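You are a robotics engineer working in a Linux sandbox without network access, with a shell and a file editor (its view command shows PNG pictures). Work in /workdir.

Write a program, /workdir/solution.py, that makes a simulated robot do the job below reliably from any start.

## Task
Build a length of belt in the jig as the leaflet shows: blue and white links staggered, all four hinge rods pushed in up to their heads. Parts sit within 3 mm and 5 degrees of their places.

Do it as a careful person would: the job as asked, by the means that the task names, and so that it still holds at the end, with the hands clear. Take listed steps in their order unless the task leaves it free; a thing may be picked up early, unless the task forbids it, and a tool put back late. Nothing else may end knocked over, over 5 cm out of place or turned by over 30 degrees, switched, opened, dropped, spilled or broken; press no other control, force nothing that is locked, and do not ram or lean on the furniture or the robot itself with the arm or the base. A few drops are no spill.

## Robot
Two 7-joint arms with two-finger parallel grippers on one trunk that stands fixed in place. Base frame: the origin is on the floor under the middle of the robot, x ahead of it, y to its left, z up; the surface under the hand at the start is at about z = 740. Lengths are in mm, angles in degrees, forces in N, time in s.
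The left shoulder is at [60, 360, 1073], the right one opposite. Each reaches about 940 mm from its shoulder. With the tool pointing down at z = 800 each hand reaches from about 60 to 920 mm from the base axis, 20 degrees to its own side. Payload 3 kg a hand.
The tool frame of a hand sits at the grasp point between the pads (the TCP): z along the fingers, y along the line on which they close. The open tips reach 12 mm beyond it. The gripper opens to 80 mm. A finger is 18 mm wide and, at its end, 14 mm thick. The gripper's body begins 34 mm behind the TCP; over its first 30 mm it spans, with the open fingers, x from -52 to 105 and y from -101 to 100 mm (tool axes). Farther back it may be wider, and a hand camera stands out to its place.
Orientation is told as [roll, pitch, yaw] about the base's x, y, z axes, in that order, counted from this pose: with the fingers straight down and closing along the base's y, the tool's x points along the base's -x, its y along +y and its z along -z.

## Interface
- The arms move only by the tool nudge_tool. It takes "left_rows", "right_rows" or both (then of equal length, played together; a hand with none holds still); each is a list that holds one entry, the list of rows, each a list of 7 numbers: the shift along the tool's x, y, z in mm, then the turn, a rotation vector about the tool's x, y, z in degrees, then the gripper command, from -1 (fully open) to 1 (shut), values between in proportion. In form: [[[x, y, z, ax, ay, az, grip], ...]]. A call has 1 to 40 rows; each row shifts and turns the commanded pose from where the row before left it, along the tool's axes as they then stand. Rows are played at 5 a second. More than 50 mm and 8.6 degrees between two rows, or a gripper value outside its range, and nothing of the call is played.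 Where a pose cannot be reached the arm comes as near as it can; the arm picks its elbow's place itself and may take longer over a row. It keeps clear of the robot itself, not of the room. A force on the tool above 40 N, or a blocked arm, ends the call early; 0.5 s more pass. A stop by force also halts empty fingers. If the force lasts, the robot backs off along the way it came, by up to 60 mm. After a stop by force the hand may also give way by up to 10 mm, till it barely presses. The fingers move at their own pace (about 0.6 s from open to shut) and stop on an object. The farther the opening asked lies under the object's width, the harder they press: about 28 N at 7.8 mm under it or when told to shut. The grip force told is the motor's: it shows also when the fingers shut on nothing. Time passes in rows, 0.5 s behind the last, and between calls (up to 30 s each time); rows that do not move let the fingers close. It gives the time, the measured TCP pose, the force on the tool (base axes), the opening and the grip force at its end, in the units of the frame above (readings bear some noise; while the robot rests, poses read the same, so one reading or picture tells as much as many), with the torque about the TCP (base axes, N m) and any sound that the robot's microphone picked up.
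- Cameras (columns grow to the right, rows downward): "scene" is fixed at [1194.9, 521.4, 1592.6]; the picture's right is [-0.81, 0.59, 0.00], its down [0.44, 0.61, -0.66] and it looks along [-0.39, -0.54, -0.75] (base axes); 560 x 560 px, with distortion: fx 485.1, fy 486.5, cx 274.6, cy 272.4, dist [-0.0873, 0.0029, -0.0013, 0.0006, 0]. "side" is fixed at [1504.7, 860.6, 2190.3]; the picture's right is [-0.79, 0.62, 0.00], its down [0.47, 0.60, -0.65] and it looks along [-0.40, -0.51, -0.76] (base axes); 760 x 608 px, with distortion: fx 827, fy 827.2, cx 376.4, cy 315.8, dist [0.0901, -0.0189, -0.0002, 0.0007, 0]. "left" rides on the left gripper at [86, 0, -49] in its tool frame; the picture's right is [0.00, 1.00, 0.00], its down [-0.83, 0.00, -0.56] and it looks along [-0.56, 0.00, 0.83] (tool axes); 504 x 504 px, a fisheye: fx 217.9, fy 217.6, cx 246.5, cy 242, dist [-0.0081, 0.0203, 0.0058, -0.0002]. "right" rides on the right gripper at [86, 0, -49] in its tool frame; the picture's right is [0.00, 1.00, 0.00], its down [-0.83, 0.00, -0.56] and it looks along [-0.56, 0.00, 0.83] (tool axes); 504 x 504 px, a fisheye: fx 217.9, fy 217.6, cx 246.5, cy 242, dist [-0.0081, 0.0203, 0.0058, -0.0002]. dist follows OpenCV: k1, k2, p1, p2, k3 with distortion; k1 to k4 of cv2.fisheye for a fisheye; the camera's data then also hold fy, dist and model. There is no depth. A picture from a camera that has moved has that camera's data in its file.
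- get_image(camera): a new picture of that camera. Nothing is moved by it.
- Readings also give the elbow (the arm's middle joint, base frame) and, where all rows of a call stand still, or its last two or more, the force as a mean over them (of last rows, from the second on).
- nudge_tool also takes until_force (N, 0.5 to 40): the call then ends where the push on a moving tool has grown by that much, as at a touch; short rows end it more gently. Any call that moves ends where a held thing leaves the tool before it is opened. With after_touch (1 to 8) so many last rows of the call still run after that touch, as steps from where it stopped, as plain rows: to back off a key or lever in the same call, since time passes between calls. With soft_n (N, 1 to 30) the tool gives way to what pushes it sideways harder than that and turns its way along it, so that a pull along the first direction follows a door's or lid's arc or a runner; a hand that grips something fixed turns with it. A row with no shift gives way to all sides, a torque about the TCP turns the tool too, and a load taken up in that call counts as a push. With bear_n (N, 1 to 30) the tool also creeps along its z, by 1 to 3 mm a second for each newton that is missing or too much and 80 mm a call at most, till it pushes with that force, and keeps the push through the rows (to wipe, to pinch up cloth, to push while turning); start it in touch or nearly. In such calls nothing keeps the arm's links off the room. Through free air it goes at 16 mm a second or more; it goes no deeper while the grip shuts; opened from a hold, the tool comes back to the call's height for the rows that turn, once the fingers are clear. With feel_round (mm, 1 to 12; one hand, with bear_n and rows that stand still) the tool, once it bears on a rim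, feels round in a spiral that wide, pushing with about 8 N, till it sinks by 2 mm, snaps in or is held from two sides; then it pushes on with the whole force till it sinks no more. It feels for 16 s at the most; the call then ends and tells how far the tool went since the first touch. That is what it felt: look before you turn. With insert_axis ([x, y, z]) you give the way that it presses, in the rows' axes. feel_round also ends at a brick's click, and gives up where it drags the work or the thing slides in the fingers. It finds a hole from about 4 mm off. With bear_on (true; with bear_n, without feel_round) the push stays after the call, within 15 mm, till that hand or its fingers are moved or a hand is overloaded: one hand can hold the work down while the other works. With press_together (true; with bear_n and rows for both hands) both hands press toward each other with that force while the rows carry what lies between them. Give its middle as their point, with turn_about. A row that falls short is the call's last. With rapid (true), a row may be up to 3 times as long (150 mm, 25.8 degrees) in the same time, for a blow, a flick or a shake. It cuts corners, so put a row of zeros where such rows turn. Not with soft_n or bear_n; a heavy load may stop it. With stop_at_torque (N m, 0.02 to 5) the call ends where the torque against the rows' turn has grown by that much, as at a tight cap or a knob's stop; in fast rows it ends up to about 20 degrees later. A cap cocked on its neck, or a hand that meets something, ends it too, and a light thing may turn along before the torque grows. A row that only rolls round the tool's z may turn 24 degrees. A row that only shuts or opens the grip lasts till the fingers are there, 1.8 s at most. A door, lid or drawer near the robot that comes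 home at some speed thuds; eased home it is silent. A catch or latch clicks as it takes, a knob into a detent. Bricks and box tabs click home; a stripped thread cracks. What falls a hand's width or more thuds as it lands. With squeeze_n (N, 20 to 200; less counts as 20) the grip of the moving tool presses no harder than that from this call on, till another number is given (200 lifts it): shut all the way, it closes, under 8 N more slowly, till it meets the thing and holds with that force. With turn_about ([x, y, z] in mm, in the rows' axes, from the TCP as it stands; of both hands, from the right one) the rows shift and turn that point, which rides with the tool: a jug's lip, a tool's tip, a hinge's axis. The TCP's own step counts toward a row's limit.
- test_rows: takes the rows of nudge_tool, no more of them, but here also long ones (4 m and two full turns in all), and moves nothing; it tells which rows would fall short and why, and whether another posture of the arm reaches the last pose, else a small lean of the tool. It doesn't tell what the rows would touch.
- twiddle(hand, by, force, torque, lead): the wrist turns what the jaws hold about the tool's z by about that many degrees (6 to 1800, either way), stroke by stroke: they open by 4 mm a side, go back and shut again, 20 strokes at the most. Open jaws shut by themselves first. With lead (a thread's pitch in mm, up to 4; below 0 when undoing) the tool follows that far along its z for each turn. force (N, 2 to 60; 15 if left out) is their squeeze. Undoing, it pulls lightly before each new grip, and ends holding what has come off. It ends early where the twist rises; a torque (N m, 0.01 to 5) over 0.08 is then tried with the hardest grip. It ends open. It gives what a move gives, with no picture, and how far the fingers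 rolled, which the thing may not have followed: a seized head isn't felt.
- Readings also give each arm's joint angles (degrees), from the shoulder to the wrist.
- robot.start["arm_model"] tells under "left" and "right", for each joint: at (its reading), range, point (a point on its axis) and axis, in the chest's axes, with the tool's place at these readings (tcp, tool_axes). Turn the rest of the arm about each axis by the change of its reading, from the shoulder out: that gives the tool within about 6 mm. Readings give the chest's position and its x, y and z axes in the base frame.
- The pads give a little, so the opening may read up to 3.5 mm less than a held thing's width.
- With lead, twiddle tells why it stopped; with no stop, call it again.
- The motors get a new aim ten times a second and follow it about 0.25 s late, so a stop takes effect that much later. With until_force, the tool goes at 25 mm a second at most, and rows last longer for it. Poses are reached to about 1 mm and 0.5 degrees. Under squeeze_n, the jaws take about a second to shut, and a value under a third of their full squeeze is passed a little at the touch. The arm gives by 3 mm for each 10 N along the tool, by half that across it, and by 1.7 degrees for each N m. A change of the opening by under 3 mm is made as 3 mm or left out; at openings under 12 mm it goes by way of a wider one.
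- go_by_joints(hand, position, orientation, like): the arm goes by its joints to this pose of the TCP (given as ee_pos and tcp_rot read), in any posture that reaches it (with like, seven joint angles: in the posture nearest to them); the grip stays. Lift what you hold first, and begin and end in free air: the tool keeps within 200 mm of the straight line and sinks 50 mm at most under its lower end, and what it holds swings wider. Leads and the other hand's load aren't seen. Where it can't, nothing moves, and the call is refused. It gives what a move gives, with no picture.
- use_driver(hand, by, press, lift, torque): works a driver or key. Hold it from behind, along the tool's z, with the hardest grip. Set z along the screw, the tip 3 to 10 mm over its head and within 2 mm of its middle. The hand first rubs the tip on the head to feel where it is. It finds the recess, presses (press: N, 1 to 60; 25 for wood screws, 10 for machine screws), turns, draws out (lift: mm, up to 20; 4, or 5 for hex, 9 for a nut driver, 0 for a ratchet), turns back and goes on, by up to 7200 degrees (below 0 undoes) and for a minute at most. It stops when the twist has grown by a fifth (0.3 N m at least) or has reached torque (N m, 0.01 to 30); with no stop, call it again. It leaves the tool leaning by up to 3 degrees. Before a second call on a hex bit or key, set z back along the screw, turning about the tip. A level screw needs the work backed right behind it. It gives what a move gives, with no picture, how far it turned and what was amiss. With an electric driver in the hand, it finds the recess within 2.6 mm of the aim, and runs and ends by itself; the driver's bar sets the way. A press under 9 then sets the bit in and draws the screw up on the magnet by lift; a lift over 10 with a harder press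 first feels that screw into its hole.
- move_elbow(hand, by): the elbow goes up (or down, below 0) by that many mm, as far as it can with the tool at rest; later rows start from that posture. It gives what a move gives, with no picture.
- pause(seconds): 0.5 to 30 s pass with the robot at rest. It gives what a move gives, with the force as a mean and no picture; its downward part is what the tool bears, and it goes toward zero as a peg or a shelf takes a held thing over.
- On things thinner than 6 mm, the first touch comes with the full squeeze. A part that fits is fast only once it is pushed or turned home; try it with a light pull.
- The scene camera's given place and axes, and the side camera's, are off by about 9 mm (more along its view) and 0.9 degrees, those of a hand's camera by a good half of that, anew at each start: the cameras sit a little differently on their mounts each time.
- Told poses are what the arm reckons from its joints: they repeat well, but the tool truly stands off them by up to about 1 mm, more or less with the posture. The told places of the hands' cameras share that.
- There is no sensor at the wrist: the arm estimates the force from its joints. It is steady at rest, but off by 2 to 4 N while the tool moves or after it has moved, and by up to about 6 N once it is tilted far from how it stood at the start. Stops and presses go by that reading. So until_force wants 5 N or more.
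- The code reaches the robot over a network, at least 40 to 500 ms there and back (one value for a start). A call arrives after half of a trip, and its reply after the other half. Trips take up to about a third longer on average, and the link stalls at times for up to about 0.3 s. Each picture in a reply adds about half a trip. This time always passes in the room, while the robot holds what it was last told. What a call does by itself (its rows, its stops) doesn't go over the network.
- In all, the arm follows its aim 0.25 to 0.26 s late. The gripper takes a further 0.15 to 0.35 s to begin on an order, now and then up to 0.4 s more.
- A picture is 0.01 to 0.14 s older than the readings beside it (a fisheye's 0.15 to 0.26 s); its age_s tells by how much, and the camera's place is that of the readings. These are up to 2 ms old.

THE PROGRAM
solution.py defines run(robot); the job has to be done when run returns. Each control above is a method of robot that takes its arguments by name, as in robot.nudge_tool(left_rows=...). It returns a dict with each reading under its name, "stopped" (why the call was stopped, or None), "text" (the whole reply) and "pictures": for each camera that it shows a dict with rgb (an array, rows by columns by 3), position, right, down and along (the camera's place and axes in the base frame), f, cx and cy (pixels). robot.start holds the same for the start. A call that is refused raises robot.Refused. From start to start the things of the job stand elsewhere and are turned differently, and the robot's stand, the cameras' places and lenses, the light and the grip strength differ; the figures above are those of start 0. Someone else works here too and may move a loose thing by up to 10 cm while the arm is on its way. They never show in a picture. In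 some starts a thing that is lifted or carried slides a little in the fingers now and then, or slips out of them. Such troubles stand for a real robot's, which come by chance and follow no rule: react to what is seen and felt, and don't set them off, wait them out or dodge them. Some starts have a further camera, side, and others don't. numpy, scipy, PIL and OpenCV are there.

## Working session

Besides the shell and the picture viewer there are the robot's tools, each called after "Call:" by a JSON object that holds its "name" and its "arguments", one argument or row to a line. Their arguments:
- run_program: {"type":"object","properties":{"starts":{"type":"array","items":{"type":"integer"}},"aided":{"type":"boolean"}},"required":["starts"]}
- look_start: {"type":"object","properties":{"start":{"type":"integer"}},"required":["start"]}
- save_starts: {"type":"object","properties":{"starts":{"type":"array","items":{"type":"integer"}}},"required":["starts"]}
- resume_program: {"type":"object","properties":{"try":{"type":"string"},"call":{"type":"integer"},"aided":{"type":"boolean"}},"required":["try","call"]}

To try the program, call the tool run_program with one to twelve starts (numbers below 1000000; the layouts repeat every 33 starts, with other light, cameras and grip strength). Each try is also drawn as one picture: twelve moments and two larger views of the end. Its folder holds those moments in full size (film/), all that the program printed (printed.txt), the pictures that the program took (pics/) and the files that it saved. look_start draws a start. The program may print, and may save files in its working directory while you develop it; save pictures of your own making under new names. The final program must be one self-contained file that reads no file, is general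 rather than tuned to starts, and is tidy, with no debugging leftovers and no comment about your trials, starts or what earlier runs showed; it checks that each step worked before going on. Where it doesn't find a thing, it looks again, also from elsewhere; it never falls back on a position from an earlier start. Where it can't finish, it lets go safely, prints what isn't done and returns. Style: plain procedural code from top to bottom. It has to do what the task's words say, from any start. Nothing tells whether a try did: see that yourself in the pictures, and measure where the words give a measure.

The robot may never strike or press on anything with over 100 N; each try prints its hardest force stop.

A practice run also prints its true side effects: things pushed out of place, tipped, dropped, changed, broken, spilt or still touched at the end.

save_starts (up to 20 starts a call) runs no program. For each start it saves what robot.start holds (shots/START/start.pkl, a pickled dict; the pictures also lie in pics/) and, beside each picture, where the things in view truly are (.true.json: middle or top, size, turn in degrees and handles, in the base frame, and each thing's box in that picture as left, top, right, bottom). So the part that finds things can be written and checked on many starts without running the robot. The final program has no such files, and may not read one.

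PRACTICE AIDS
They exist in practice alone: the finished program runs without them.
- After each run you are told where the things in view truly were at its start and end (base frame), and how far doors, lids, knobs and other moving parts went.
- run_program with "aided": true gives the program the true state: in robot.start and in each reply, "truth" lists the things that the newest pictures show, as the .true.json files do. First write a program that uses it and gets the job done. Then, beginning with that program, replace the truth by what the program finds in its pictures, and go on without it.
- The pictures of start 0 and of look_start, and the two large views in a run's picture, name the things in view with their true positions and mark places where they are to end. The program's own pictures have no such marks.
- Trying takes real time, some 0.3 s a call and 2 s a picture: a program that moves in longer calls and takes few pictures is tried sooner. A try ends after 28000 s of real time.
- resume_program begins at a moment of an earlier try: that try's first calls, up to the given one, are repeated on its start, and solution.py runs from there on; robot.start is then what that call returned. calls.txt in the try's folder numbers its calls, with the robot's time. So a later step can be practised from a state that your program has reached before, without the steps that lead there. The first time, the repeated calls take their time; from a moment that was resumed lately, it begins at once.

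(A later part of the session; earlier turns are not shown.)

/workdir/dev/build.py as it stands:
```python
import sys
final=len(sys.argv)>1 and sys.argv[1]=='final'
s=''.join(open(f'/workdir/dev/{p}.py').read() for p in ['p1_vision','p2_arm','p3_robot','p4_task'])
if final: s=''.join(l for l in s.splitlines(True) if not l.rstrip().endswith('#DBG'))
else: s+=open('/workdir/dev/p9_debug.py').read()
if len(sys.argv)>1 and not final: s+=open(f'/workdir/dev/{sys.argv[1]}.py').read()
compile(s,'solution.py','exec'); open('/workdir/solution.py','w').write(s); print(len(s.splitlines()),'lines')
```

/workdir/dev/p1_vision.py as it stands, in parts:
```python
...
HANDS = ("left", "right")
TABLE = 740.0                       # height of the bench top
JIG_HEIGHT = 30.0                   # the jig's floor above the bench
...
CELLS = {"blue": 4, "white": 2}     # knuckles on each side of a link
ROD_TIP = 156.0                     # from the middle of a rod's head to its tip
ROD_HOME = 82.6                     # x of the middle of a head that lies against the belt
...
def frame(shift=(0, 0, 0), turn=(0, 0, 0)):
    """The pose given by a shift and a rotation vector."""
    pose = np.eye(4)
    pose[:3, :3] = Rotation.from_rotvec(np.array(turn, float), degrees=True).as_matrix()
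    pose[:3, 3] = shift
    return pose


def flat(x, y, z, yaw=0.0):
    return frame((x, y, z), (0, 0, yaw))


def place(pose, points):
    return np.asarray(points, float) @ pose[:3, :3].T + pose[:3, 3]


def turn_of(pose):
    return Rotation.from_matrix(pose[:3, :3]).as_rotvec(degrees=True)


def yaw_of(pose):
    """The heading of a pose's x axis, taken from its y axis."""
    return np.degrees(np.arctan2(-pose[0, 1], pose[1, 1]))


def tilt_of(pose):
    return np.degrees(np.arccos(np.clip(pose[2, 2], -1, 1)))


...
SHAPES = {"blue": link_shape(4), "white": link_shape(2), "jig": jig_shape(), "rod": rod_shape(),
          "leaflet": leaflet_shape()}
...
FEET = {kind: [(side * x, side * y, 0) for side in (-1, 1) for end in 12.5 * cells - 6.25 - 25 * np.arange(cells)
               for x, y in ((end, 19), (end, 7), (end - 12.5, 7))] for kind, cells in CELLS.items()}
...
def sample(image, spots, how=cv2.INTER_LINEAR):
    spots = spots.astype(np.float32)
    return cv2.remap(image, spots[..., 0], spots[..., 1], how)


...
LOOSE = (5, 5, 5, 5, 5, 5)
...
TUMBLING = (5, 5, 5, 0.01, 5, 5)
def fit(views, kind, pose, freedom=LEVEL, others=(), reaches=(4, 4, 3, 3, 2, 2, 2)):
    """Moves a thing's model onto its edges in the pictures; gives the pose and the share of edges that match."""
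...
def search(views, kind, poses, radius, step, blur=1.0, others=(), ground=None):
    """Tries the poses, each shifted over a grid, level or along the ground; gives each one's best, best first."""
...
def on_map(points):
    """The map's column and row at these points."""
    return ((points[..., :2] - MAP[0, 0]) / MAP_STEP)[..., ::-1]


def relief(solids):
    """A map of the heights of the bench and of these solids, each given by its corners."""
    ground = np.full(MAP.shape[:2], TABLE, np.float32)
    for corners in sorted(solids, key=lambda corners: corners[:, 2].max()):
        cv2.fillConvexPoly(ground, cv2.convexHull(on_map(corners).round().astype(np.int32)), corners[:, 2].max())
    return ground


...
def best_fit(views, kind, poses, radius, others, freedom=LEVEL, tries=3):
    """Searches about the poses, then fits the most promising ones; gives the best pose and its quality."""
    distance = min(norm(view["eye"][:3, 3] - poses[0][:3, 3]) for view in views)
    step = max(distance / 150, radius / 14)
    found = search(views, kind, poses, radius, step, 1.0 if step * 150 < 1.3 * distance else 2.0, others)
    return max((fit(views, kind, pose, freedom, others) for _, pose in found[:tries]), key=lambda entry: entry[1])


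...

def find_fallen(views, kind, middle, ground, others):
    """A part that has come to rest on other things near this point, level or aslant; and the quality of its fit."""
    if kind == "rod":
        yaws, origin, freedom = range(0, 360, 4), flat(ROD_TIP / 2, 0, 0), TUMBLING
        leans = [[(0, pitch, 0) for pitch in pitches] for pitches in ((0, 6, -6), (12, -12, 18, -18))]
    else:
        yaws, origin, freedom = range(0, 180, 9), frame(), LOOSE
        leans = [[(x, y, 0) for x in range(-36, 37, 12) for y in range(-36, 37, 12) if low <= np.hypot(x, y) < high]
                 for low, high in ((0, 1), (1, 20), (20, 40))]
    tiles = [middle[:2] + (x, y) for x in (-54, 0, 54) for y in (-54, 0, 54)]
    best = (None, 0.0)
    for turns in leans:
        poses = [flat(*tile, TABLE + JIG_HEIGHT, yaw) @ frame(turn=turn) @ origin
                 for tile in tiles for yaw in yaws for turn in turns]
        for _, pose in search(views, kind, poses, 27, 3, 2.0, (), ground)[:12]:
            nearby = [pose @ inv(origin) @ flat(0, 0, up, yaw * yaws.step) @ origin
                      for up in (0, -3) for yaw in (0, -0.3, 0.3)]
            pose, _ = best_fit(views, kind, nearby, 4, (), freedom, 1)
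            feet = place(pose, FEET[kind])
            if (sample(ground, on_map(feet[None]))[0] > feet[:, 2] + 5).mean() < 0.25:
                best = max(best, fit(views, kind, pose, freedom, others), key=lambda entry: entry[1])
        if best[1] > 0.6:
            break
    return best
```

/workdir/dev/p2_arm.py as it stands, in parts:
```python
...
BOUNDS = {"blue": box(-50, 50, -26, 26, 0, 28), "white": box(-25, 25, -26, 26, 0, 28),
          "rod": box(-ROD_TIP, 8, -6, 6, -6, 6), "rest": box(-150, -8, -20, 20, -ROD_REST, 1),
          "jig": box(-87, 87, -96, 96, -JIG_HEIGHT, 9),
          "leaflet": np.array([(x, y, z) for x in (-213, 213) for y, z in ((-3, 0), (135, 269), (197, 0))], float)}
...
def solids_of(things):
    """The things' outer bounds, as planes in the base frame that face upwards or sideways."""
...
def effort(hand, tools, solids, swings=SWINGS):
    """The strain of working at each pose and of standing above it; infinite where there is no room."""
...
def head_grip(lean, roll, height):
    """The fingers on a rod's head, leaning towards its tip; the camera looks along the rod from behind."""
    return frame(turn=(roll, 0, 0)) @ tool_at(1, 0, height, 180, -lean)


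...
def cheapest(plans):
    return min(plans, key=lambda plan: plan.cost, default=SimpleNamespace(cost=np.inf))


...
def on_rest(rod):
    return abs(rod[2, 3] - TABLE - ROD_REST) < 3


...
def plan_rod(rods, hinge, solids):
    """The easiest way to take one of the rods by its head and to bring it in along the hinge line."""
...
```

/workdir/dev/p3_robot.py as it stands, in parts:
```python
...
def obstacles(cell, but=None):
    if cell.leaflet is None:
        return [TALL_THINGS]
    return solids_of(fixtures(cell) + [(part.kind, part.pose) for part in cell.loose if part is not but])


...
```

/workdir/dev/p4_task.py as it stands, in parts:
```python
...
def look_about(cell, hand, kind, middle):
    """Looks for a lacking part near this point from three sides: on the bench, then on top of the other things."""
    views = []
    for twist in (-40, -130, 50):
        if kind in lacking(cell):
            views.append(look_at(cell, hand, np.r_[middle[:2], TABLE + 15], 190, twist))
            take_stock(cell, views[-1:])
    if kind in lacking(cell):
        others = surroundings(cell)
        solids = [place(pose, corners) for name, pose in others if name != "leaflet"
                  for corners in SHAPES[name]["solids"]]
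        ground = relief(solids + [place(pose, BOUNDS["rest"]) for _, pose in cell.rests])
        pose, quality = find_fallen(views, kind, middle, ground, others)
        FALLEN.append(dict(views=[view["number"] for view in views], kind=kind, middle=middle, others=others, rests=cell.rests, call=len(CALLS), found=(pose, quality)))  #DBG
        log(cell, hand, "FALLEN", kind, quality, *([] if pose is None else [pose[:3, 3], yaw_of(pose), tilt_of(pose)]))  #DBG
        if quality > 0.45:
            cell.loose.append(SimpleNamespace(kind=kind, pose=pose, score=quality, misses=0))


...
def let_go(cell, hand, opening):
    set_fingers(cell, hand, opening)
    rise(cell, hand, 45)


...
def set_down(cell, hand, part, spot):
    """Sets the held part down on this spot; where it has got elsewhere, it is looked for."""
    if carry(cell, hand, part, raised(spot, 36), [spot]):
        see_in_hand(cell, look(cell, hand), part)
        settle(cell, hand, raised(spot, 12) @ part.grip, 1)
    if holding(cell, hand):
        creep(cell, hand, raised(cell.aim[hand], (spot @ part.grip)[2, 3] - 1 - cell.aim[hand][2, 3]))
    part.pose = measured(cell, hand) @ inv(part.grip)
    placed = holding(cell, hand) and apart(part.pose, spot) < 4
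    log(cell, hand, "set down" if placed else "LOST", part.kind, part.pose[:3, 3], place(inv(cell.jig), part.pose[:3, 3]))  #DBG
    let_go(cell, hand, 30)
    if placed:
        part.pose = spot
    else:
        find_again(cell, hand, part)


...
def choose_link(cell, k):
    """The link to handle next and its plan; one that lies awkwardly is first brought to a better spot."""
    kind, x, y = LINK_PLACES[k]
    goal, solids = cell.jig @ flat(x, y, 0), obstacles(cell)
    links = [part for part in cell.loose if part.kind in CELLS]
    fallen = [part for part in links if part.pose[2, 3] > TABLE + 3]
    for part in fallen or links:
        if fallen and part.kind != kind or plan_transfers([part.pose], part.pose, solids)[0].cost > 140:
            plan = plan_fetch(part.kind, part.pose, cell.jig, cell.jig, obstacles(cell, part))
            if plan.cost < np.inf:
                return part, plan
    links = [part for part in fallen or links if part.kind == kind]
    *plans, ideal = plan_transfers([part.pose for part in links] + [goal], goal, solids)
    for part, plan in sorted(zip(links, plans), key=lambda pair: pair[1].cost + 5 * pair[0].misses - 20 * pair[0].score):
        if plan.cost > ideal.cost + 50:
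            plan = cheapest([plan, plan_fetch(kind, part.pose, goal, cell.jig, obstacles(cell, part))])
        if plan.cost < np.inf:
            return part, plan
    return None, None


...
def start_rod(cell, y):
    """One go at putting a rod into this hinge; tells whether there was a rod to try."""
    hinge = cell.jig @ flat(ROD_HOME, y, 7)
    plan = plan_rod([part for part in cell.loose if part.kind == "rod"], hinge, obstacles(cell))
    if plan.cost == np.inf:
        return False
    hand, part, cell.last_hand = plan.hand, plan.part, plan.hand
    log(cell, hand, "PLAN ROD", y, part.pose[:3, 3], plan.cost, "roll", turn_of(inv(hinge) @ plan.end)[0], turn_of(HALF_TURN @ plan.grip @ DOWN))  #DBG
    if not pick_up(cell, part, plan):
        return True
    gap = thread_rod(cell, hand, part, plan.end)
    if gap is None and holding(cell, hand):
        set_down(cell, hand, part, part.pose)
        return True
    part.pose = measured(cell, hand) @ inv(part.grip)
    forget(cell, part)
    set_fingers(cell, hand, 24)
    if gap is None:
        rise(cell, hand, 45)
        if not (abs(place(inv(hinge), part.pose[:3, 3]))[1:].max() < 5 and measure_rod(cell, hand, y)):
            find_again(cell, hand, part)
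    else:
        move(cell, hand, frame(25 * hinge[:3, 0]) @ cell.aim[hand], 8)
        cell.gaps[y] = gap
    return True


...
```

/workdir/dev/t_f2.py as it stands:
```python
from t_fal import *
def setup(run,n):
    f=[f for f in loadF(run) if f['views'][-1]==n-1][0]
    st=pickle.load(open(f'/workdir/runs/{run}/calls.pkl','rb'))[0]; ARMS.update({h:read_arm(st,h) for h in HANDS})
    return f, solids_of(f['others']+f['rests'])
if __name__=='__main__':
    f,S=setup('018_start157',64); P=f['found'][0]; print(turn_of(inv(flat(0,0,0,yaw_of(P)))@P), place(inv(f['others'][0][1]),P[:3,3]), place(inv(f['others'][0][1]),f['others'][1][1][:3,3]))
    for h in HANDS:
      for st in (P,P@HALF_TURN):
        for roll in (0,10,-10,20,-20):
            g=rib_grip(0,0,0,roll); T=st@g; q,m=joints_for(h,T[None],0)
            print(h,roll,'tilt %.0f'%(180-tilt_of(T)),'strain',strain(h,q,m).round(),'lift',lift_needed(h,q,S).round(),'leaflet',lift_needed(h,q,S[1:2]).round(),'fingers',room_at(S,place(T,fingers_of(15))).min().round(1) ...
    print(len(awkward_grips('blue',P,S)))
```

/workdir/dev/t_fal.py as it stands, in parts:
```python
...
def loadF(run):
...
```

```bash
cd /workdir/runs && for s in 133 138 144; do echo == $s; grep -E "TESTDROP|FALLEN|NOT IN|LOST|MISSED|PLAN ROD|down " 018_start$s/log.txt | tail -14 | cut -c1-150; done; grep -h "FIND AGAIN" 017_*/log.txt | awk '{print $7}' | sort | uniq -c
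```

```text
== 133
1171s c752 #103 r PLAN ROD 38 [660.5 -139.0 745.9] 275.82 roll 12.00 [12.0 6.0 0.6]
1200s c758 #104 r down 3.86 [0.7 0.4 3.8]
1200s c758 #104 r MISSED 20.80
1203s c760 #104 r PLAN ROD 38 [660.6 -138.9 746.0] 320.80 roll 12.00 [12.0 6.0 0.6]
1210s c766 #105 r down 3.68 [1.0 -0.1 3.5]
1210s c766 #105 r MISSED 20.50
1213s c768 #105 r PLAN ROD 38 [660.7 -138.8 746.1] 251.04 roll 12.00 [12.0 -2.0 -0.2]
1221s c774 #106 r down 2.53 [0.1 0.4 2.5]
1388s c897 #125 r FALLEN rod 0.47 [597.7 13.1 807.9] 79.96 20.23
1388s c897 #125 r PLAN ROD 76 [597.7 13.1 807.9] 41.69 roll 0.00 [-0.0 -8.0 -0.0]
1543s c991 #141 l FALLEN rod 0.52 [572.8 -129.3 755.1] -99.93 20.23
1681s c1074 #156 r FALLEN rod 0.52 [596.6 6.2 805.3] 79.94 20.17
1681s c1074 #156 r PLAN ROD 76 [596.6 6.2 805.3] 40.80 roll 0.00 [-0.0 -8.0 -0.0]
1837s c1168 #172 l FALLEN rod 0.50 [598.3 15.6 809.0] 80.08 20.24
== 138
1375s c814 #108 r FALLEN rod 0.56 [689.4 -129.6 750.8] -86.73 22.32
1375s c814 #108 r PLAN ROD 38 [622.1 -27.6 788.5] 62.69 roll 6.00 [-0.0 -2.0 -0.0]
1433s c832 #112 r FALLEN rod 0.76 [641.9 -205.1 747.9] -86.45 9.38
1433s c832 #112 r PLAN ROD 38 [641.9 -205.1 747.9] 57.43 roll 6.00 [-0.0 -2.0 -0.0]
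1466s c839 #113 r down 0.28 [0.1 -0.2 0.2]
1674s c957 #128 r PLAN ROD 76 [684.1 -225.7 759.0] 14.23 roll 0.00 [-0.0 -14.0 -0.0]
1692s c969 #131 r PLAN ROD 76 [698.9 -223.0 759.0] 14.50 roll 0.00 [-0.0 -14.0 -0.0]
1698s c973 #132 r PLAN ROD 76 [693.6 -223.0 746.8] 19.51 roll 0.00 [-0.0 -14.0 -0.0]
1706s c979 #133 r down 0.62 [0.6 -0.2 -0.1]
1714s c985 #133 r TESTDROP rod [156.4 2.7 43.0]
1744s c1003 #136 r FALLEN rod 0.72 [615.2 -135.5 748.7] -97.38 22.29
1907s c1093 #151 l FALLEN rod 0.41 [612.2 -130.8 755.1] -100.91 18.72
2061s c1176 #166 r FALLEN rod 0.40 [635.5 16.5 806.6] 82.06 20.15
2223s c1266 #181 l FALLEN rod 0.43 [615.0 -134.9 748.7] -95.54 21.27
== 144
401s c257 #35 l down 0.52 [0.2 0.5 0.0]
408s c262 #35 l TESTDROP blue [-22.8 10.0 36.0]
413s c265 #35 l LOST blue [650.0 52.6 830.7] [-22.8 9.8 60.7]
437s c280 #38 l FALLEN blue 0.82 [669.4 54.6 769.9] 89.60 0.43
456s c289 #39 l down 0.93 [0.8 0.3 -0.3]
518s c333 #45 l down 0.51 [-0.3 0.4 0.1]
564s c366 #49 r down 0.24 [0.1 0.2 0.0]
573s c371 #49 r TESTDROP white [-75.2 -4.0 36.0]
578s c374 #49 r LOST white [635.6 104.9 830.8] [-75.2 -4.6 60.8]
603s c389 #52 r FALLEN white 0.33 [620.9 79.8 780.3] 90.32 4.50
875s c548 #79 r FALLEN white 0.36 [620.2 78.8 781.6] 91.37 1.33
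1042s c638 #94 l FALLEN white 0.29 [657.4 -18.8 781.3] 95.36 3.69
1202s c721 #109 r FALLEN white 0.38 [621.6 77.1 784.5] 89.10 4.42
1369s c811 #124 l FALLEN white 0.31 [657.2 -18.4 781.6] 94.10 2.79
      6 blue
      3 rod
      4 white
```

```bash
cd /workdir/dev && cat show.py | head -40; cat > t_f4.py <<'E'
from t_fal import *
for run in ('018_start133','018_start138','018_start144','018_start157'):
    for f in loadF(run):
        if f['kind']=='rod':
            P,q=f['found']
            print(run,f['views'][-1]+1,'mid',f['middle'].round(),'found',place(P,(-74,0,0)).round(),round(yaw_of(P)),round(tilt_of(P)),round(q,2),'true',[(np.round(t['centre']),round(t['yaw']),round(t['tilt'])) for t in f['true']])
E
python3 t_f4.py
```

```text
from off import *
def load(run):
    K=pickle.load(open(glob.glob(f'/workdir/runs/{run}*/views.pkl')[0],'rb'))
    for v in K: v['image']=v['rgb'].astype(np.float32); v['fields']={}
    return K
def crop(img,v,sc,c=None,r=130):
    if c is None: return img
    u=pixels(v,place(inv(v['eye']),c)); x,y=(503-u[0])*sc,(503-u[1])*sc
    x=int(np.clip(x,r*sc,(504-r)*sc)); y=int(np.clip(y,r*sc,(504-r)*sc))
    return img[y-r*sc:y+r*sc,x-r*sc:x+r*sc]
if __name__=='__main__':
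    K=load(sys.argv[1]); mode=sys.argv[2]; ims=[]
    for n in map(int,sys.argv[3:]):
        v=K[n-1]
        if mode=='raw': im=draw(v,[],1)
        elif mode=='full': im=draw(v,v['marks'],1)
        else: im=crop(draw(v,v['marks'] if mode=='zoom' else [],2),v,2,v['marks'][0][1][:3,3] if v['marks'] else v['tool'][:3,3])
        im=im.copy(); cv2.putText(im,str(n),(5,20),0,.7,(0,0,255),2); ims.append(im)
    mont(ims,min(3,len(ims)),'/workdir/v/s.png')
018_start133 83 mid [617.  -8. 838.] found [586. -79. 774.] -96 20 0.81 true [(array([586., -79., 774.]), -96, 63)]
018_start133 103 mid [721. -96. 744.] found [721. -96. 744.] -144 1 0.86 true [(array([720., -96., 745.]), -144, 6)]
018_start133 125 mid [640.  30. 770.] found [586. -55. 782.] 80 20 0.47 true [(array([581., -80., 773.]), -100, 62)]
018_start133 141 mid [640.  30. 770.] found [585. -61. 781.] -100 20 0.52 true [(array([581., -80., 773.]), -100, 62)]
018_start133 156 mid [640.  30. 770.] found [584. -62. 780.] 80 20 0.52 true [(array([581., -80., 773.]), -100, 62)]
018_start133 172 mid [640.  30. 770.] found [586. -53. 783.] 80 20 0.5 true [(array([581., -80., 773.]), -100, 62)]
018_start138 85 mid [641. -22. 838.] found [629. -99. 772.] 96 13 0.57 true [(array([ 631., -127.,  765.]), -85, 43)]
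018_start138 108 mid [679. -28. 838.] found [685. -61. 779.] -87 22 0.56 true [(array([ 637., -132.,  760.]), -86, 10), (array([685., -61., 778.]), -86, 90)]
018_start138 112 mid [629. -99. 772.] found [ 637. -132.  760.] -86 9 0.76 true [(array([ 637., -132.,  760.]), -86, 10)]
018_start138 136 mid [629. -55. 838.] found [624. -68. 777.] -97 22 0.72 true [(array([624., -68., 777.]), -97, 157)]
018_start138 151 mid [640.  30. 770.] found [625. -62. 779.] -101 19 0.41 true [(array([624., -68., 777.]), -97, 157)]
018_start138 166 mid [640.  30. 770.] found [626. -52. 781.] 82 20 0.4 true [(array([624., -68., 777.]), -97, 157)]
018_start138 181 mid [640.  30. 770.] found [622. -66. 776.] -96 21 0.43 true [(array([624., -68., 777.]), -97, 157)]
```

```bash
cd /workdir/dev && cp -r p1_vision.py p2_arm.py p3_robot.py p4_task.py bak5/ && python3 - <<'E'
s=open('p1_vision.py').read()
old=s[s.index('def find_fallen'):]
new='''def slid_along(views, rod):
    """A shaft looks alike all along: moves a rod along its line, either way round, to where its ends match too."""
    poses = [rod @ flat(x - ROD_TIP / 2, 0, 0, yaw) @ flat(ROD_TIP / 2, 0, 0)
             for x in range(-90, 91, 3) for yaw in (0, 180)]
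    return best_fit(views, "rod", poses, 0, (), TUMBLING, 2)[0]


def find_fallen(views, kind, middle, ground, others):
    """A part that has come to rest on other things near this point, level or aslant; and the quality of its fit."""
    if kind == "rod":
        yaws, origin, freedom = range(0, 360, 4), flat(ROD_TIP / 2, 0, 0), TUMBLING
        leans = [[(0, pitch, 0) for pitch in pitches] for pitches in ((0, 6, -6), (12, -12, 18, -18, 24, -24))]
    else:
        yaws, origin, freedom = range(0, 180, 9), frame(), LOOSE
        leans = [[(x, y, 0) for x in range(-48, 49, 12) for y in range(-48, 49, 12) if low <= np.hypot(x, y) < high]
                 for low, high in ((0, 1), (1, 20), (20, 40), (40, 50))]
    tiles = [middle[:2] + (x, y) for x in (-54, 0, 54) for y in (-54, 0, 54)]
    best = (None, 0.0)
    for turns in leans:
        poses = [flat(*tile, TABLE + JIG_HEIGHT, yaw) @ frame(turn=turn) @ origin
                 for tile in tiles for yaw in yaws for turn in turns]
        for _, pose in search(views, kind, poses, 27, 3, 2.0, (), ground)[:12]:
            nearby = [pose @ inv(origin) @ flat(0, 0, up, yaw * yaws.step) @ origin
                      for up in (0, -3) for yaw in (0, -0.3, 0.3)]
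            pose, _ = best_fit(views, kind, nearby, 4, (), freedom, 1)
            if kind == "rod":
                pose = slid_along(views, pose)
            feet = place(pose, FEET[kind])
            if (sample(ground, on_map(feet[None]))[0] > feet[:, 2] + 5).mean() < 0.25:
                best = max(best, fit(views, kind, pose, freedom, others), key=lambda entry: entry[1])
        if best[1] > 0.6:
            break
    return best
'''
open('p1_vision.py','w').write(s.replace(old,new))
E
cat > t_f5.py <<'E'
from t_fal import *
import time
from multiprocessing import Pool
def go(f):
    others=f['others']
    solids=[place(pose,c) for name,pose in others if name!='leaflet' for c in SHAPES[name]['solids']]
    ground=relief(solids+[place(pose,BOUNDS['rest']) for _,pose in f['rests']])
    t0=time.process_time(); P,q=find_fallen(f['V'],f['kind'],f['middle'],ground,others)
    mid=place(P,(-74,0,0) if f['kind']=='rod' else (0,0,14)) if P is not None else np.zeros(3)
    err=min([norm(mid-t['centre']) for t in f['true']],default=-1)
    return f"{f['run']} {f['views'][-1]+1} {f['kind']} old {f['found'][1]:.2f} new {q:.2f} err {err:.1f} yaw {yaw_of(P):.0f} tilt {tilt_of(P):.0f} true {[(round(t['yaw']),round(t['tilt'])) for t in f['true']]} {time.process_time()-t0:.0f}s"
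F=[f for run in ('018_start133','018_start138','018_start144','018_start157') for f in loadF(run) if f['kind'] in sys.argv[1:]]
if __name__=='__main__':
    with Pool(4) as p:
        for r in p.imap(go,F): print(r,flush=True)
E
nproc; OMP_NUM_THREADS=1 OPENBLAS_NUM_THREADS=1 python3 t_f5.py rod
```

```text
2
018_start133 83 rod old 0.81 new 0.82 err 0.5 yaw -97 tilt 21 true [(-96, 63)] 63s
018_start133 103 rod old 0.86 new 0.86 err 0.9 yaw -144 tilt 1 true [(-144, 6)] 23s
018_start133 125 rod old 0.47 new 0.77 err 1.6 yaw -101 tilt 20 true [(-100, 62)] 63s
018_start133 141 rod old 0.52 new 0.80 err 1.5 yaw -100 tilt 20 true [(-100, 62)] 63s
018_start133 156 rod old 0.52 new 0.79 err 1.1 yaw -100 tilt 20 true [(-100, 62)] 63s
018_start133 172 rod old 0.50 new 0.62 err 7.1 yaw -103 tilt 15 true [(-100, 62)] 22s
018_start138 85 rod old 0.57 new 0.80 err 0.6 yaw -84 tilt 13 true [(-85, 43)] 63s
018_start138 108 rod old 0.56 new 0.82 err 0.8 yaw -87 tilt 24 true [(-86, 10), (-86, 90)] 64s
018_start138 112 rod old 0.76 new 0.75 err 0.4 yaw -86 tilt 9 true [(-86, 10)] 24s
018_start138 136 rod old 0.72 new 0.73 err 0.4 yaw -97 tilt 22 true [(-97, 157)] 65s
018_start138 151 rod old 0.41 new 0.77 err 0.6 yaw -98 tilt 23 true [(-97, 157)] 64s
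018_start138 166 rod old 0.40 new 0.83 err 0.2 yaw -98 tilt 22 true [(-97, 157)] 63s
018_start138 181 rod old 0.43 new 0.77 err 0.5 yaw -98 tilt 23 true [(-97, 157)] 64s
```

```bash
cd /workdir/dev && sed -i 's/if best\[1\] > 0.6:/if best[1] > 0.68:/' p1_vision.py && cat > t_f6.py <<'E'
from t_f2 import *
for run,n in (('018_start138',136),('018_start133',83),('018_start133',103)):
    f,S=setup(run,n); P=f['found'][0]; jig=f['others'][0][1]
    print(run,n,[k for k,_ in f['others']].count('rod'),place(inv(jig),P[:3,3]).round(),turn_of(inv(flat(0,0,0,yaw_of(P)))@P).round())
    S2=solids_of(f['others']+f['rests']+[('rod',P)])
    hinge=jig@flat(ROD_HOME,76,7)
    for nm,s in (('without',S),('with',S2)):
        print(nm,plan_rod([SimpleNamespace(pose=P,misses=0)],hinge,s).cost)
        for hand in HANDS:
            print('  ',hand,[ (lean,effort(hand,[P@head_grip(lean,r,8.5) for r in (0,6,-6,12,-12)],s).min().round()) for lean in (20,14,8,2,-6,-14,-22)])
E
python3 t_f6.py
```

```text
018_start138 136 3 [165. -25. -21.] [-0. 22. -0.]
without 48.61953298916799
   left [(20, np.float64(inf)), (14, np.float64(inf)), (8, np.float64(inf)), (2, np.float64(inf)), (-6, np.float64(inf)), (-14, np.float64(inf)), (-22, np.float64(26.0))]
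   right [(20, np.float64(inf)), (14, np.float64(inf)), (8, np.float64(inf)), (2, np.float64(inf)), (-6, np.float64(0.0)), (-14, np.float64(0.0)), (-22, np.float64(0.0))]
with inf
   left [(20, np.float64(inf)), (14, np.float64(inf)), (8, np.float64(inf)), (2, np.float64(inf)), (-6, np.float64(inf)), (-14, np.float64(inf)), (-22, np.float64(inf))]
   right [(20, np.float64(inf)), (14, np.float64(inf)), (8, np.float64(inf)), (2, np.float64(inf)), (-6, np.float64(inf)), (-14, np.float64(inf)), (-22, np.float64(inf))]
018_start133 83 3 [178. -62. -22.] [-0. 20. -0.]
without 19.715891830590824
   left [(20, np.float64(inf)), (14, np.float64(inf)), (8, np.float64(30.0)), (2, np.float64(29.0)), (-6, np.float64(37.0)), (-14, np.float64(36.0)), (-22, np.float64(28.0))]
   right [(20, np.float64(inf)), (14, np.float64(inf)), (8, np.float64(0.0)), (2, np.float64(0.0)), (-6, np.float64(0.0)), (-14, np.float64(0.0)), (-22, np.float64(0.0))]
with inf
   left [(20, np.float64(inf)), (14, np.float64(inf)), (8, np.float64(inf)), (2, np.float64(inf)), (-6, np.float64(inf)), (-14, np.float64(inf)), (-22, np.float64(inf))]
   right [(20, np.float64(inf)), (14, np.float64(inf)), (8, np.float64(inf)), (2, np.float64(inf)), (-6, np.float64(inf)), (-14, np.float64(inf)), (-22, np.float64(inf))]
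018_start133 103 3 [169.  21. -24.] [-0. -1.  0.]
without 113.66190013092222
   left [(20, np.float64(inf)), (14, np.float64(inf)), (8, np.float64(inf)), (2, np.float64(inf)), (-6, np.float64(inf)), (-14, np.float64(inf)), (-22, np.float64(inf))]
   right [(20, np.float64(inf)), (14, np.float64(inf)), (8, np.float64(inf)), (2, np.float64(inf)), (-6, np.float64(4.0)), (-14, np.float64(11.0)), (-22, np.float64(inf))]
with 113.66190013092222
   left [(20, np.float64(inf)), (14, np.float64(inf)), (8, np.float64(inf)), (2, np.float64(inf)), (-6, np.float64(inf)), (-14, np.float64(inf)), (-22, np.float64(inf))]
   right [(20, np.float64(inf)), (14, np.float64(inf)), (8, np.float64(inf)), (2, np.float64(inf)), (-6, np.float64(4.0)), (-14, np.float64(11.0)), (-22, np.float64(inf))]
```

```bash
cd /workdir/dev && python3 - <<'E'
s=open('p4_task.py').read()
def rep(a,b):
    global s
    assert s.count(a)==1,(a,s.count(a)); s=s.replace(a,b)
rep('''    goal, solids = cell.jig @ flat(x, y, 0), obstacles(cell)
    links = [part for part in cell.loose if part.kind in CELLS]
    fallen = [part for part in links if part.pose[2, 3] > TABLE + 3]
''','''    links = [part for part in cell.loose if part.kind in CELLS]
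    fallen = [part for part in links if part.pose[2, 3] > TABLE + 3][:1]
    goal, solids = cell.jig @ flat(x, y, 0), obstacles(cell, *fallen)
''')
rep('''    for part, plan in sorted(zip(links, plans), key=lambda pair: pair[1].cost + 5 * pair[0].misses - 20 * pair[0].score):
''','''    ranks = [plan.cost + 5 * part.misses - 20 * part.score for part, plan in zip(links, plans)]
    for part, plan in ((links[n], plans[n]) for n in np.argsort(ranks)):
''')
rep('''    hinge = cell.jig @ flat(ROD_HOME, y, 7)
    plan = plan_rod([part for part in cell.loose if part.kind == "rod"], hinge, obstacles(cell))
    if plan.cost == np.inf:
        return False
''','''    hinge, rods = cell.jig @ flat(ROD_HOME, y, 7), [part for part in cell.loose if part.kind == "rod"]
    plan = cheapest(plan_rod([rod], hinge, obstacles(cell, rod)) for rod in rods if not on_rest(rod.pose))
    if plan.cost == np.inf:
        plan = plan_rod(rods, hinge, obstacles(cell))
    if plan.cost == np.inf:
        return False
''')
rep('''"""One go at putting a rod into this hinge; tells whether there was a rod to try."""''',
    '''"""One go at putting a rod into this hinge, a fallen one first; tells whether there was a rod to try."""''')
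rep('''    let_go(cell, hand, 30)
    if placed:''','''    let_go(cell, hand, 22)
    if placed:''')
rep('''        if quality > 0.45:
            cell.loose.append(SimpleNamespace(kind=kind, pose=pose, score=quality, misses=0))''','''        if quality > 0.5:
            cell.loose.append(SimpleNamespace(kind=kind, pose=pose, score=quality, misses=0))''')
open('p4_task.py','w').write(s)
E
OMP_NUM_THREADS=1 OPENBLAS_NUM_THREADS=1 timeout 560 python3 t_f5.py blue white | cut -c1-150
```

```text
018_start133 34 blue old 0.77 new 0.77 err 0.4 yaw 124 tilt 9 true [(124, 9)] 27s
018_start133 42 blue old 0.30 new 0.64 err 0.5 yaw 107 tilt 46 true [(-61, 46)] 145s
018_start133 66 white old 0.70 new 0.70 err 0.4 yaw 62 tilt 1 true [(62, 0)] 3s
018_start133 74 blue old 0.70 new 0.70 err 0.2 yaw 80 tilt 21 true [(-99, 23)] 4s
018_start138 20 white old 0.32 new 0.32 err 28.2 yaw 88 tilt 2 true [(90, 90)] 108s
018_start138 38 white old 0.82 new 0.82 err 0.3 yaw 85 tilt 23 true [(-95, 23)] 19s
018_start138 50 blue old 0.85 new 0.85 err 0.8 yaw 88 tilt 6 true [(-92, 6)] 5s
018_start138 68 white old 0.84 new 0.84 err 0.5 yaw 69 tilt 13 true [(-110, 14)] 3s
018_start138 76 blue old 0.77 new 0.77 err 0.9 yaw 106 tilt 0 true [(-74, 0)] 5s
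018_start144 18 white old 0.86 new 0.86 err 0.3 yaw 108 tilt 0 true [(107, 0)] 3s
018_start144 30 blue old 0.84 new 0.84 err 0.8 yaw 111 tilt 9 true [(110, 9)] 5s
018_start144 38 blue old 0.82 new 0.82 err 0.6 yaw 90 tilt 0 true [(-90, 0)] 5s
018_start144 52 white old 0.33 new 0.33 err 126.1 yaw 90 tilt 5 true [(-104, 144)] 108s
018_start144 79 white old 0.36 new 0.36 err 128.3 yaw 91 tilt 1 true [(-104, 144)] 107s
018_start144 94 white old 0.29 new 0.31 err 156.4 yaw 177 tilt 48 true [(-104, 144)] 108s
018_start144 109 white old 0.38 new 0.38 err 131.1 yaw 89 tilt 4 true [(-104, 144)] 109s
018_start144 124 white old 0.31 new 0.33 err 159.4 yaw -3 tilt 49 true [(-104, 144)] 109s
018_start157 22 white old 0.75 new 0.75 err 0.7 yaw 122 tilt 38 true [(122, 39)] 71s
```

```bash
cd /workdir/dev && python3 build.py h_drop && mkdir -p bak6 && cp p*.py bak6/
```

```text
1719 lines
```

Call:
{"name": "run_program", "arguments": {
  "starts": [133,138,157,141],
  "aided": true
}}

```text
start 133: the program ran to its end; ended at 1245 s after 761 calls; force stops 0; side effects: none; picture: runs/019_start133/film.png
truly, at the start (base frame, mm): long belt link middle [691.0, 233.0, 754.0], turned -169.0 degrees; short belt link middle [425.0, 306.0, 754.0], turned 48.0 degrees; long belt link middle [434.0, 214.0, 754.0], turned -177.0 degrees; short belt link middle [730.0, 359.0, 754.0], turned 62.0 degrees; long belt link middle [586.0, 366.0, 754.0], turned 173.0 degrees; short belt link middle [809.0, 52.0, 754.0], turned -87.0 degrees; long belt link middle [337.0, -236.0, 754.0], turned -138.0 degrees; short belt link middle [435.0, -107.0, 754.0], turned -105.0 degrees; hinge rod middle [678.0, -298.0, 759.0], turned -82.0 degrees; hinge rod middle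 [712.0, -293.0, 759.0], turned -82.0 degrees; hinge rod middle [746.0, -288.0, 759.0], turned -82.0 degrees; hinge rod middle [779.0, -283.0, 759.0], turned -82.0 degrees; rod rest middle [728.0, -284.0, 750.0], turned -82.0 degrees; belt leaflet middle [954.0, -95.0, 873.0], turned -91.0 degrees
truly, at the end (base frame, mm): long belt link middle [620.0, 6.0, 784.0], turned 90.0 degrees; short belt link middle [658.0, -19.0, 784.0], turned 90.0 degrees; long belt link middle [696.0, 6.0, 784.0], turned -90.0 degrees; short belt link middle [621.0, 81.0, 784.0], turned -90.0 degrees; long belt link middle [583.0, 56.0, 784.0], turned 90.0 degrees; short belt link middle [697.0, 81.0, 784.0], turned -90.0 degrees; long belt link middle [658.0, 56.0, 784.0], turned -90.0 degrees; short belt link middle [583.0, -19.0, 784.0], turned -90.0 degrees; hinge rod middle [601.0, 23.0, 776.0], turned -90.0 degrees; hinge rod middle [639.0, 23.0, 776.0], turned -90.0 degrees; hinge rod middle [677.0, 23.0, 776.0], turned -90.0 degrees; hinge rod middle [715.0, 23.0, 776.0], turned -90.0 degrees
real time 1738 cpu 315

start 138: the program ran to its end; ended at 1615 s after 887 calls; force stops 0; side effects: none; picture: runs/019_start138/film.png
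truly, at the start (base frame, mm): long belt link middle [637.0, 211.0, 754.0], turned -88.0 degrees; short belt link middle [601.0, 419.0, 754.0], turned -45.0 degrees; long belt link middle [429.0, 139.0, 754.0], turned -101.0 degrees; short belt link middle [760.0, 368.0, 754.0], turned 43.0 degrees; long belt link middle [640.0, 315.0, 754.0], turned 13.0 degrees; short belt link middle [513.0, 361.0, 754.0], turned 65.0 degrees; long belt link middle [513.0, -94.0, 754.0], turned 116.0 degrees; short belt link middle [643.0, -119.0, 754.0], turned -59.0 degrees; hinge rod middle [615.0, -310.0, 759.0], turned -85.0 degrees; hinge rod middle [649.0, -307.0, 759.0], turned -85.0 degrees; hinge rod middle [683.0, -304.0, 759.0], turned -85.0 degrees; hinge rod middle [717.0, -301.0, 759.0], turned -85.0 degrees; rod rest middle [665.0, -299.0, 750.0], turned -85.0 degrees; belt leaflet middle [899.0, -96.0, 873.0], turned -89.0 degrees
truly, at the end (base frame, mm): long belt link middle [519.0, -79.0, 754.0], turned -62.0 degrees; short belt link middle [583.0, -21.0, 784.0], turned -90.0 degrees; long belt link middle [621.0, 5.0, 784.0], turned -90.0 degrees; short belt link middle [620.0, 80.0, 784.0], turned -90.0 degrees; long belt link middle [659.0, 55.0, 784.0], turned -90.0 degrees; short belt link middle [659.0, -21.0, 784.0], turned -90.0 degrees; long belt link middle [583.0, 55.0, 784.0], turned -90.0 degrees; short belt link middle [585.0, -88.0, 765.0], turned 58.0 degrees; hinge rod middle [615.0, -310.0, 759.0], turned -85.0 degrees; hinge rod middle [649.0, -307.0, 759.0], turned -85.0 degrees; hinge rod middle [683.0, -304.0, 759.0], turned -85.0 degrees; hinge rod middle [717.0, -301.0, 759.0], turned -85.0 degrees; rod rest middle [665.0,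 -299.0, 750.0], turned -85.0 degrees
Not done: the white link of row 4 is not in its place.
Not done: the blue link of row 4 is not in its place.
Not done: the rod behind row 1 is not pushed home.
Not done: the rod behind row 2 is not pushed home.
Not done: the rod behind row 3 is not pushed home.
Not done: the rod behind row 4 is not pushed home.
real time 2237 cpu 730

start 157: the program ran to its end; ended at 1275 s after 746 calls; force stops 0; side effects: none; picture: runs/019_start157/film.png
truly, at the start (base frame, mm): long belt link middle [643.0, -141.0, 754.0], turned -168.0 degrees; short belt link middle [600.0, -277.0, 754.0], turned 134.0 degrees; long belt link middle [738.0, -366.0, 754.0], turned 22.0 degrees; short belt link middle [814.0, -156.0, 754.0], turned -11.0 degrees; long belt link middle [532.0, -120.0, 754.0], turned 87.0 degrees; short belt link middle [725.0, -233.0, 754.0], turned 55.0 degrees; long belt link middle [641.0, 462.0, 754.0], turned 173.0 degrees; short belt link middle [854.0, 124.0, 754.0], turned 71.0 degrees; hinge rod middle [850.0, 300.0, 759.0], turned 107.0 degrees; hinge rod middle [817.0, 290.0, 759.0], turned 107.0 degrees; hinge rod middle [785.0, 280.0, 759.0], turned 107.0 degrees; hinge rod middle [752.0, 270.0, 759.0], turned 107.0 degrees; belt leaflet middle [373.0, -23.0, 873.0], turned 85.0 degrees
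truly, at the end (base frame, mm): long belt link middle [717.0, -6.0, 784.0], turned -90.0 degrees; short belt link middle [717.0, 69.0, 784.0], turned 90.0 degrees; long belt link middle [603.0, 44.0, 784.0], turned 91.0 degrees; short belt link middle [603.0, -31.0, 784.0], turned 90.0 degrees; long belt link middle [641.0, -6.0, 784.0], turned -90.0 degrees; short belt link middle [679.0, -31.0, 784.0], turned 90.0 degrees; long belt link middle [679.0, 44.0, 784.0], turned 90.0 degrees; short belt link middle [641.0, 69.0, 784.0], turned 91.0 degrees; hinge rod middle [584.0, 27.0, 776.0], turned 90.0 degrees; hinge rod middle [622.0, 27.0, 776.0], turned 90.0 degrees; hinge rod middle [660.0, 28.0, 776.0], turned 90.0 degrees; hinge rod middle [698.0, 27.0, 776.0], turned 91.0 degrees
real time 1793 cpu 341

start 141: the program ran to its end; ended at 1376 s after 812 calls; force stops 0; side effects: none; picture: runs/019_start141/film.png
truly, at the start (base frame, mm): long belt link middle [846.0, -3.0, 754.0], turned 50.0 degrees; short belt link middle [589.0, -275.0, 754.0], turned 149.0 degrees; long belt link middle [733.0, -126.0, 754.0], turned 105.0 degrees; short belt link middle [496.0, -190.0, 754.0], turned 116.0 degrees; long belt link middle [608.0, -180.0, 754.0], turned 167.0 degrees; short belt link middle [801.0, -278.0, 754.0], turned -139.0 degrees; long belt link middle [674.0, 218.0, 754.0], turned 16.0 degrees; short belt link middle [571.0, 268.0, 754.0], turned -4.0 degrees; hinge rod middle [790.0, 407.0, 759.0], turned 63.0 degrees; hinge rod middle [759.0, 423.0, 759.0], turned 63.0 degrees; hinge rod middle [729.0, 438.0, 759.0], turned 63.0 degrees; hinge rod middle [699.0, 453.0, 759.0], turned 63.0 degrees; belt leaflet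 middle [377.0, 105.0, 873.0], turned 89.0 degrees; rod rest middle [741.0, 425.0, 750.0], turned 63.0 degrees
truly, at the end (base frame, mm): long belt link middle [717.0, -350.0, 754.0], turned 45.0 degrees; short belt link middle [679.0, 20.0, 784.0], turned -90.0 degrees; long belt link middle [640.0, 45.0, 784.0], turned 90.0 degrees; short belt link middle [829.0, 78.0, 753.0], turned 178.0 degrees; long belt link middle [679.0, 95.0, 784.0], turned 90.0 degrees; short belt link middle [641.0, 121.0, 784.0], turned -90.0 degrees; long belt link middle [717.0, 45.0, 784.0], turned -90.0 degrees; short belt link middle [718.0, 120.0, 784.0], turned -90.0 degrees; hinge rod middle [790.0, 407.0, 759.0], turned 63.0 degrees; hinge rod middle [759.0, 423.0, 759.0], turned 63.0 degrees; hinge rod middle [729.0, 438.0, 759.0], turned 63.0 degrees; hinge rod middle [699.0, 453.0, 759.0], turned 63.0 degrees
Not done: the white link of row 4 is not in its place.
Not done: the blue link of row 4 is not in its place.
Not done: the rod behind row 1 is not pushed home.
Not done: the rod behind row 2 is not pushed home.
Not done: the rod behind row 3 is not pushed home.
Not done: the rod behind row 4 is not pushed home.
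real time 2187 cpu 832
```

```bash
cd /workdir/dev && for s in 138 141; do grep -E "TESTDROP|FALLEN|MISSED" ../runs/019_start$s/log.txt | cut -c1-120 | head -12; done; python3 - <<'E'
from t_fal import *
for run in ('019_start138','019_start141'):
    for f in loadF(run)[-5:-3]:
        print(run,f['views'][-1]+1,f['kind'],round(f['found'][1],2),[(np.round(t['centre']),round(t['yaw']),round(t['tilt'])) for t in f['true']])
E
echo; for r in ../runs/01[0-7]_*; do n=$(grep -c "FIND AGAIN" $r/log.txt 2>/dev/null); [ "$n" != "0" ] && echo -n "$(basename $r):$n "; done
```

```text
180s c97 #15 r TESTDROP white [71.3 -44.5 36.0]
212s c115 #18 r FALLEN white 0.35 [582.6 30.7 779.1] 95.10 3.59
483s c268 #39 r TESTDROP blue [-34.0 44.1 36.0]
516s c286 #42 r FALLEN blue 0.83 [679.4 67.4 774.8] 76.60 5.99
703s c401 #59 l TESTDROP blue [89.2 -86.1 36.0]
1060s c620 #95 r FALLEN white 0.40 [620.9 77.9 782.5] 88.25 2.97
1235s c710 #110 l FALLEN white 0.41 [582.7 -21.8 780.4] 89.95 3.82
1403s c793 #125 r FALLEN white 0.41 [620.5 77.9 782.2] 89.04 2.71
1579s c883 #140 l FALLEN white 0.36 [583.5 -20.5 781.0] 92.24 1.77
194s c120 #20 l TESTDROP white [-74.5 -46.2 36.0]
222s c138 #23 l FALLEN white 0.67 [701.8 -1.6 789.0] 130.18 35.80
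349s c209 #32 r TESTDROP blue [68.3 8.1 36.0]
376s c227 #35 r FALLEN blue 0.77 [663.7 138.3 776.5] 76.71 17.49
456s c269 #40 r TESTDROP blue [-62.5 47.4 36.0]
484s c287 #43 r FALLEN blue 0.72 [614.2 8.3 776.7] 94.56 7.66
595s c368 #52 r TESTDROP white [-34.1 -72.5 36.0]
624s c386 #55 r FALLEN white 0.29 [679.2 19.5 785.5] 90.43 2.97
879s c545 #82 r FALLEN white 0.29 [677.4 21.5 779.7] 89.43 4.25
1038s c635 #97 l FALLEN white 0.30 [685.6 69.0 797.6] 167.83 50.38
1185s c718 #112 r FALLEN white 0.29 [700.5 106.2 796.2] 0.38 1.90
1340s c808 #127 l FALLEN white 0.31 [667.3 19.8 783.1] 88.42 1.43
019_start138 42 blue 0.83 [(array([679.,  66., 789.]), -103, 6)]
019_start138 95 white 0.4 [(array([585., -88., 765.]), 58, 90)]
019_start141 55 white 0.29 [(array([829.,  78., 753.]), 178, 144)]
019_start141 82 white 0.29 [(array([829.,  78., 753.]), 178, 144)]

010_start40:3 010_start41:1 010_start49:2 010_start52:1 011_start0: 012_start69:8 012_start96:1 013_start104:3 013_start106:2 013_start112:6 013_start116:1 013_start119:1 013_start122:1 013_start99:1 014_start112: 015_start112: 016_start116: 017_start136:2 017_start141:2 017_start142:3 017_start147:3 017_start149:3 
```

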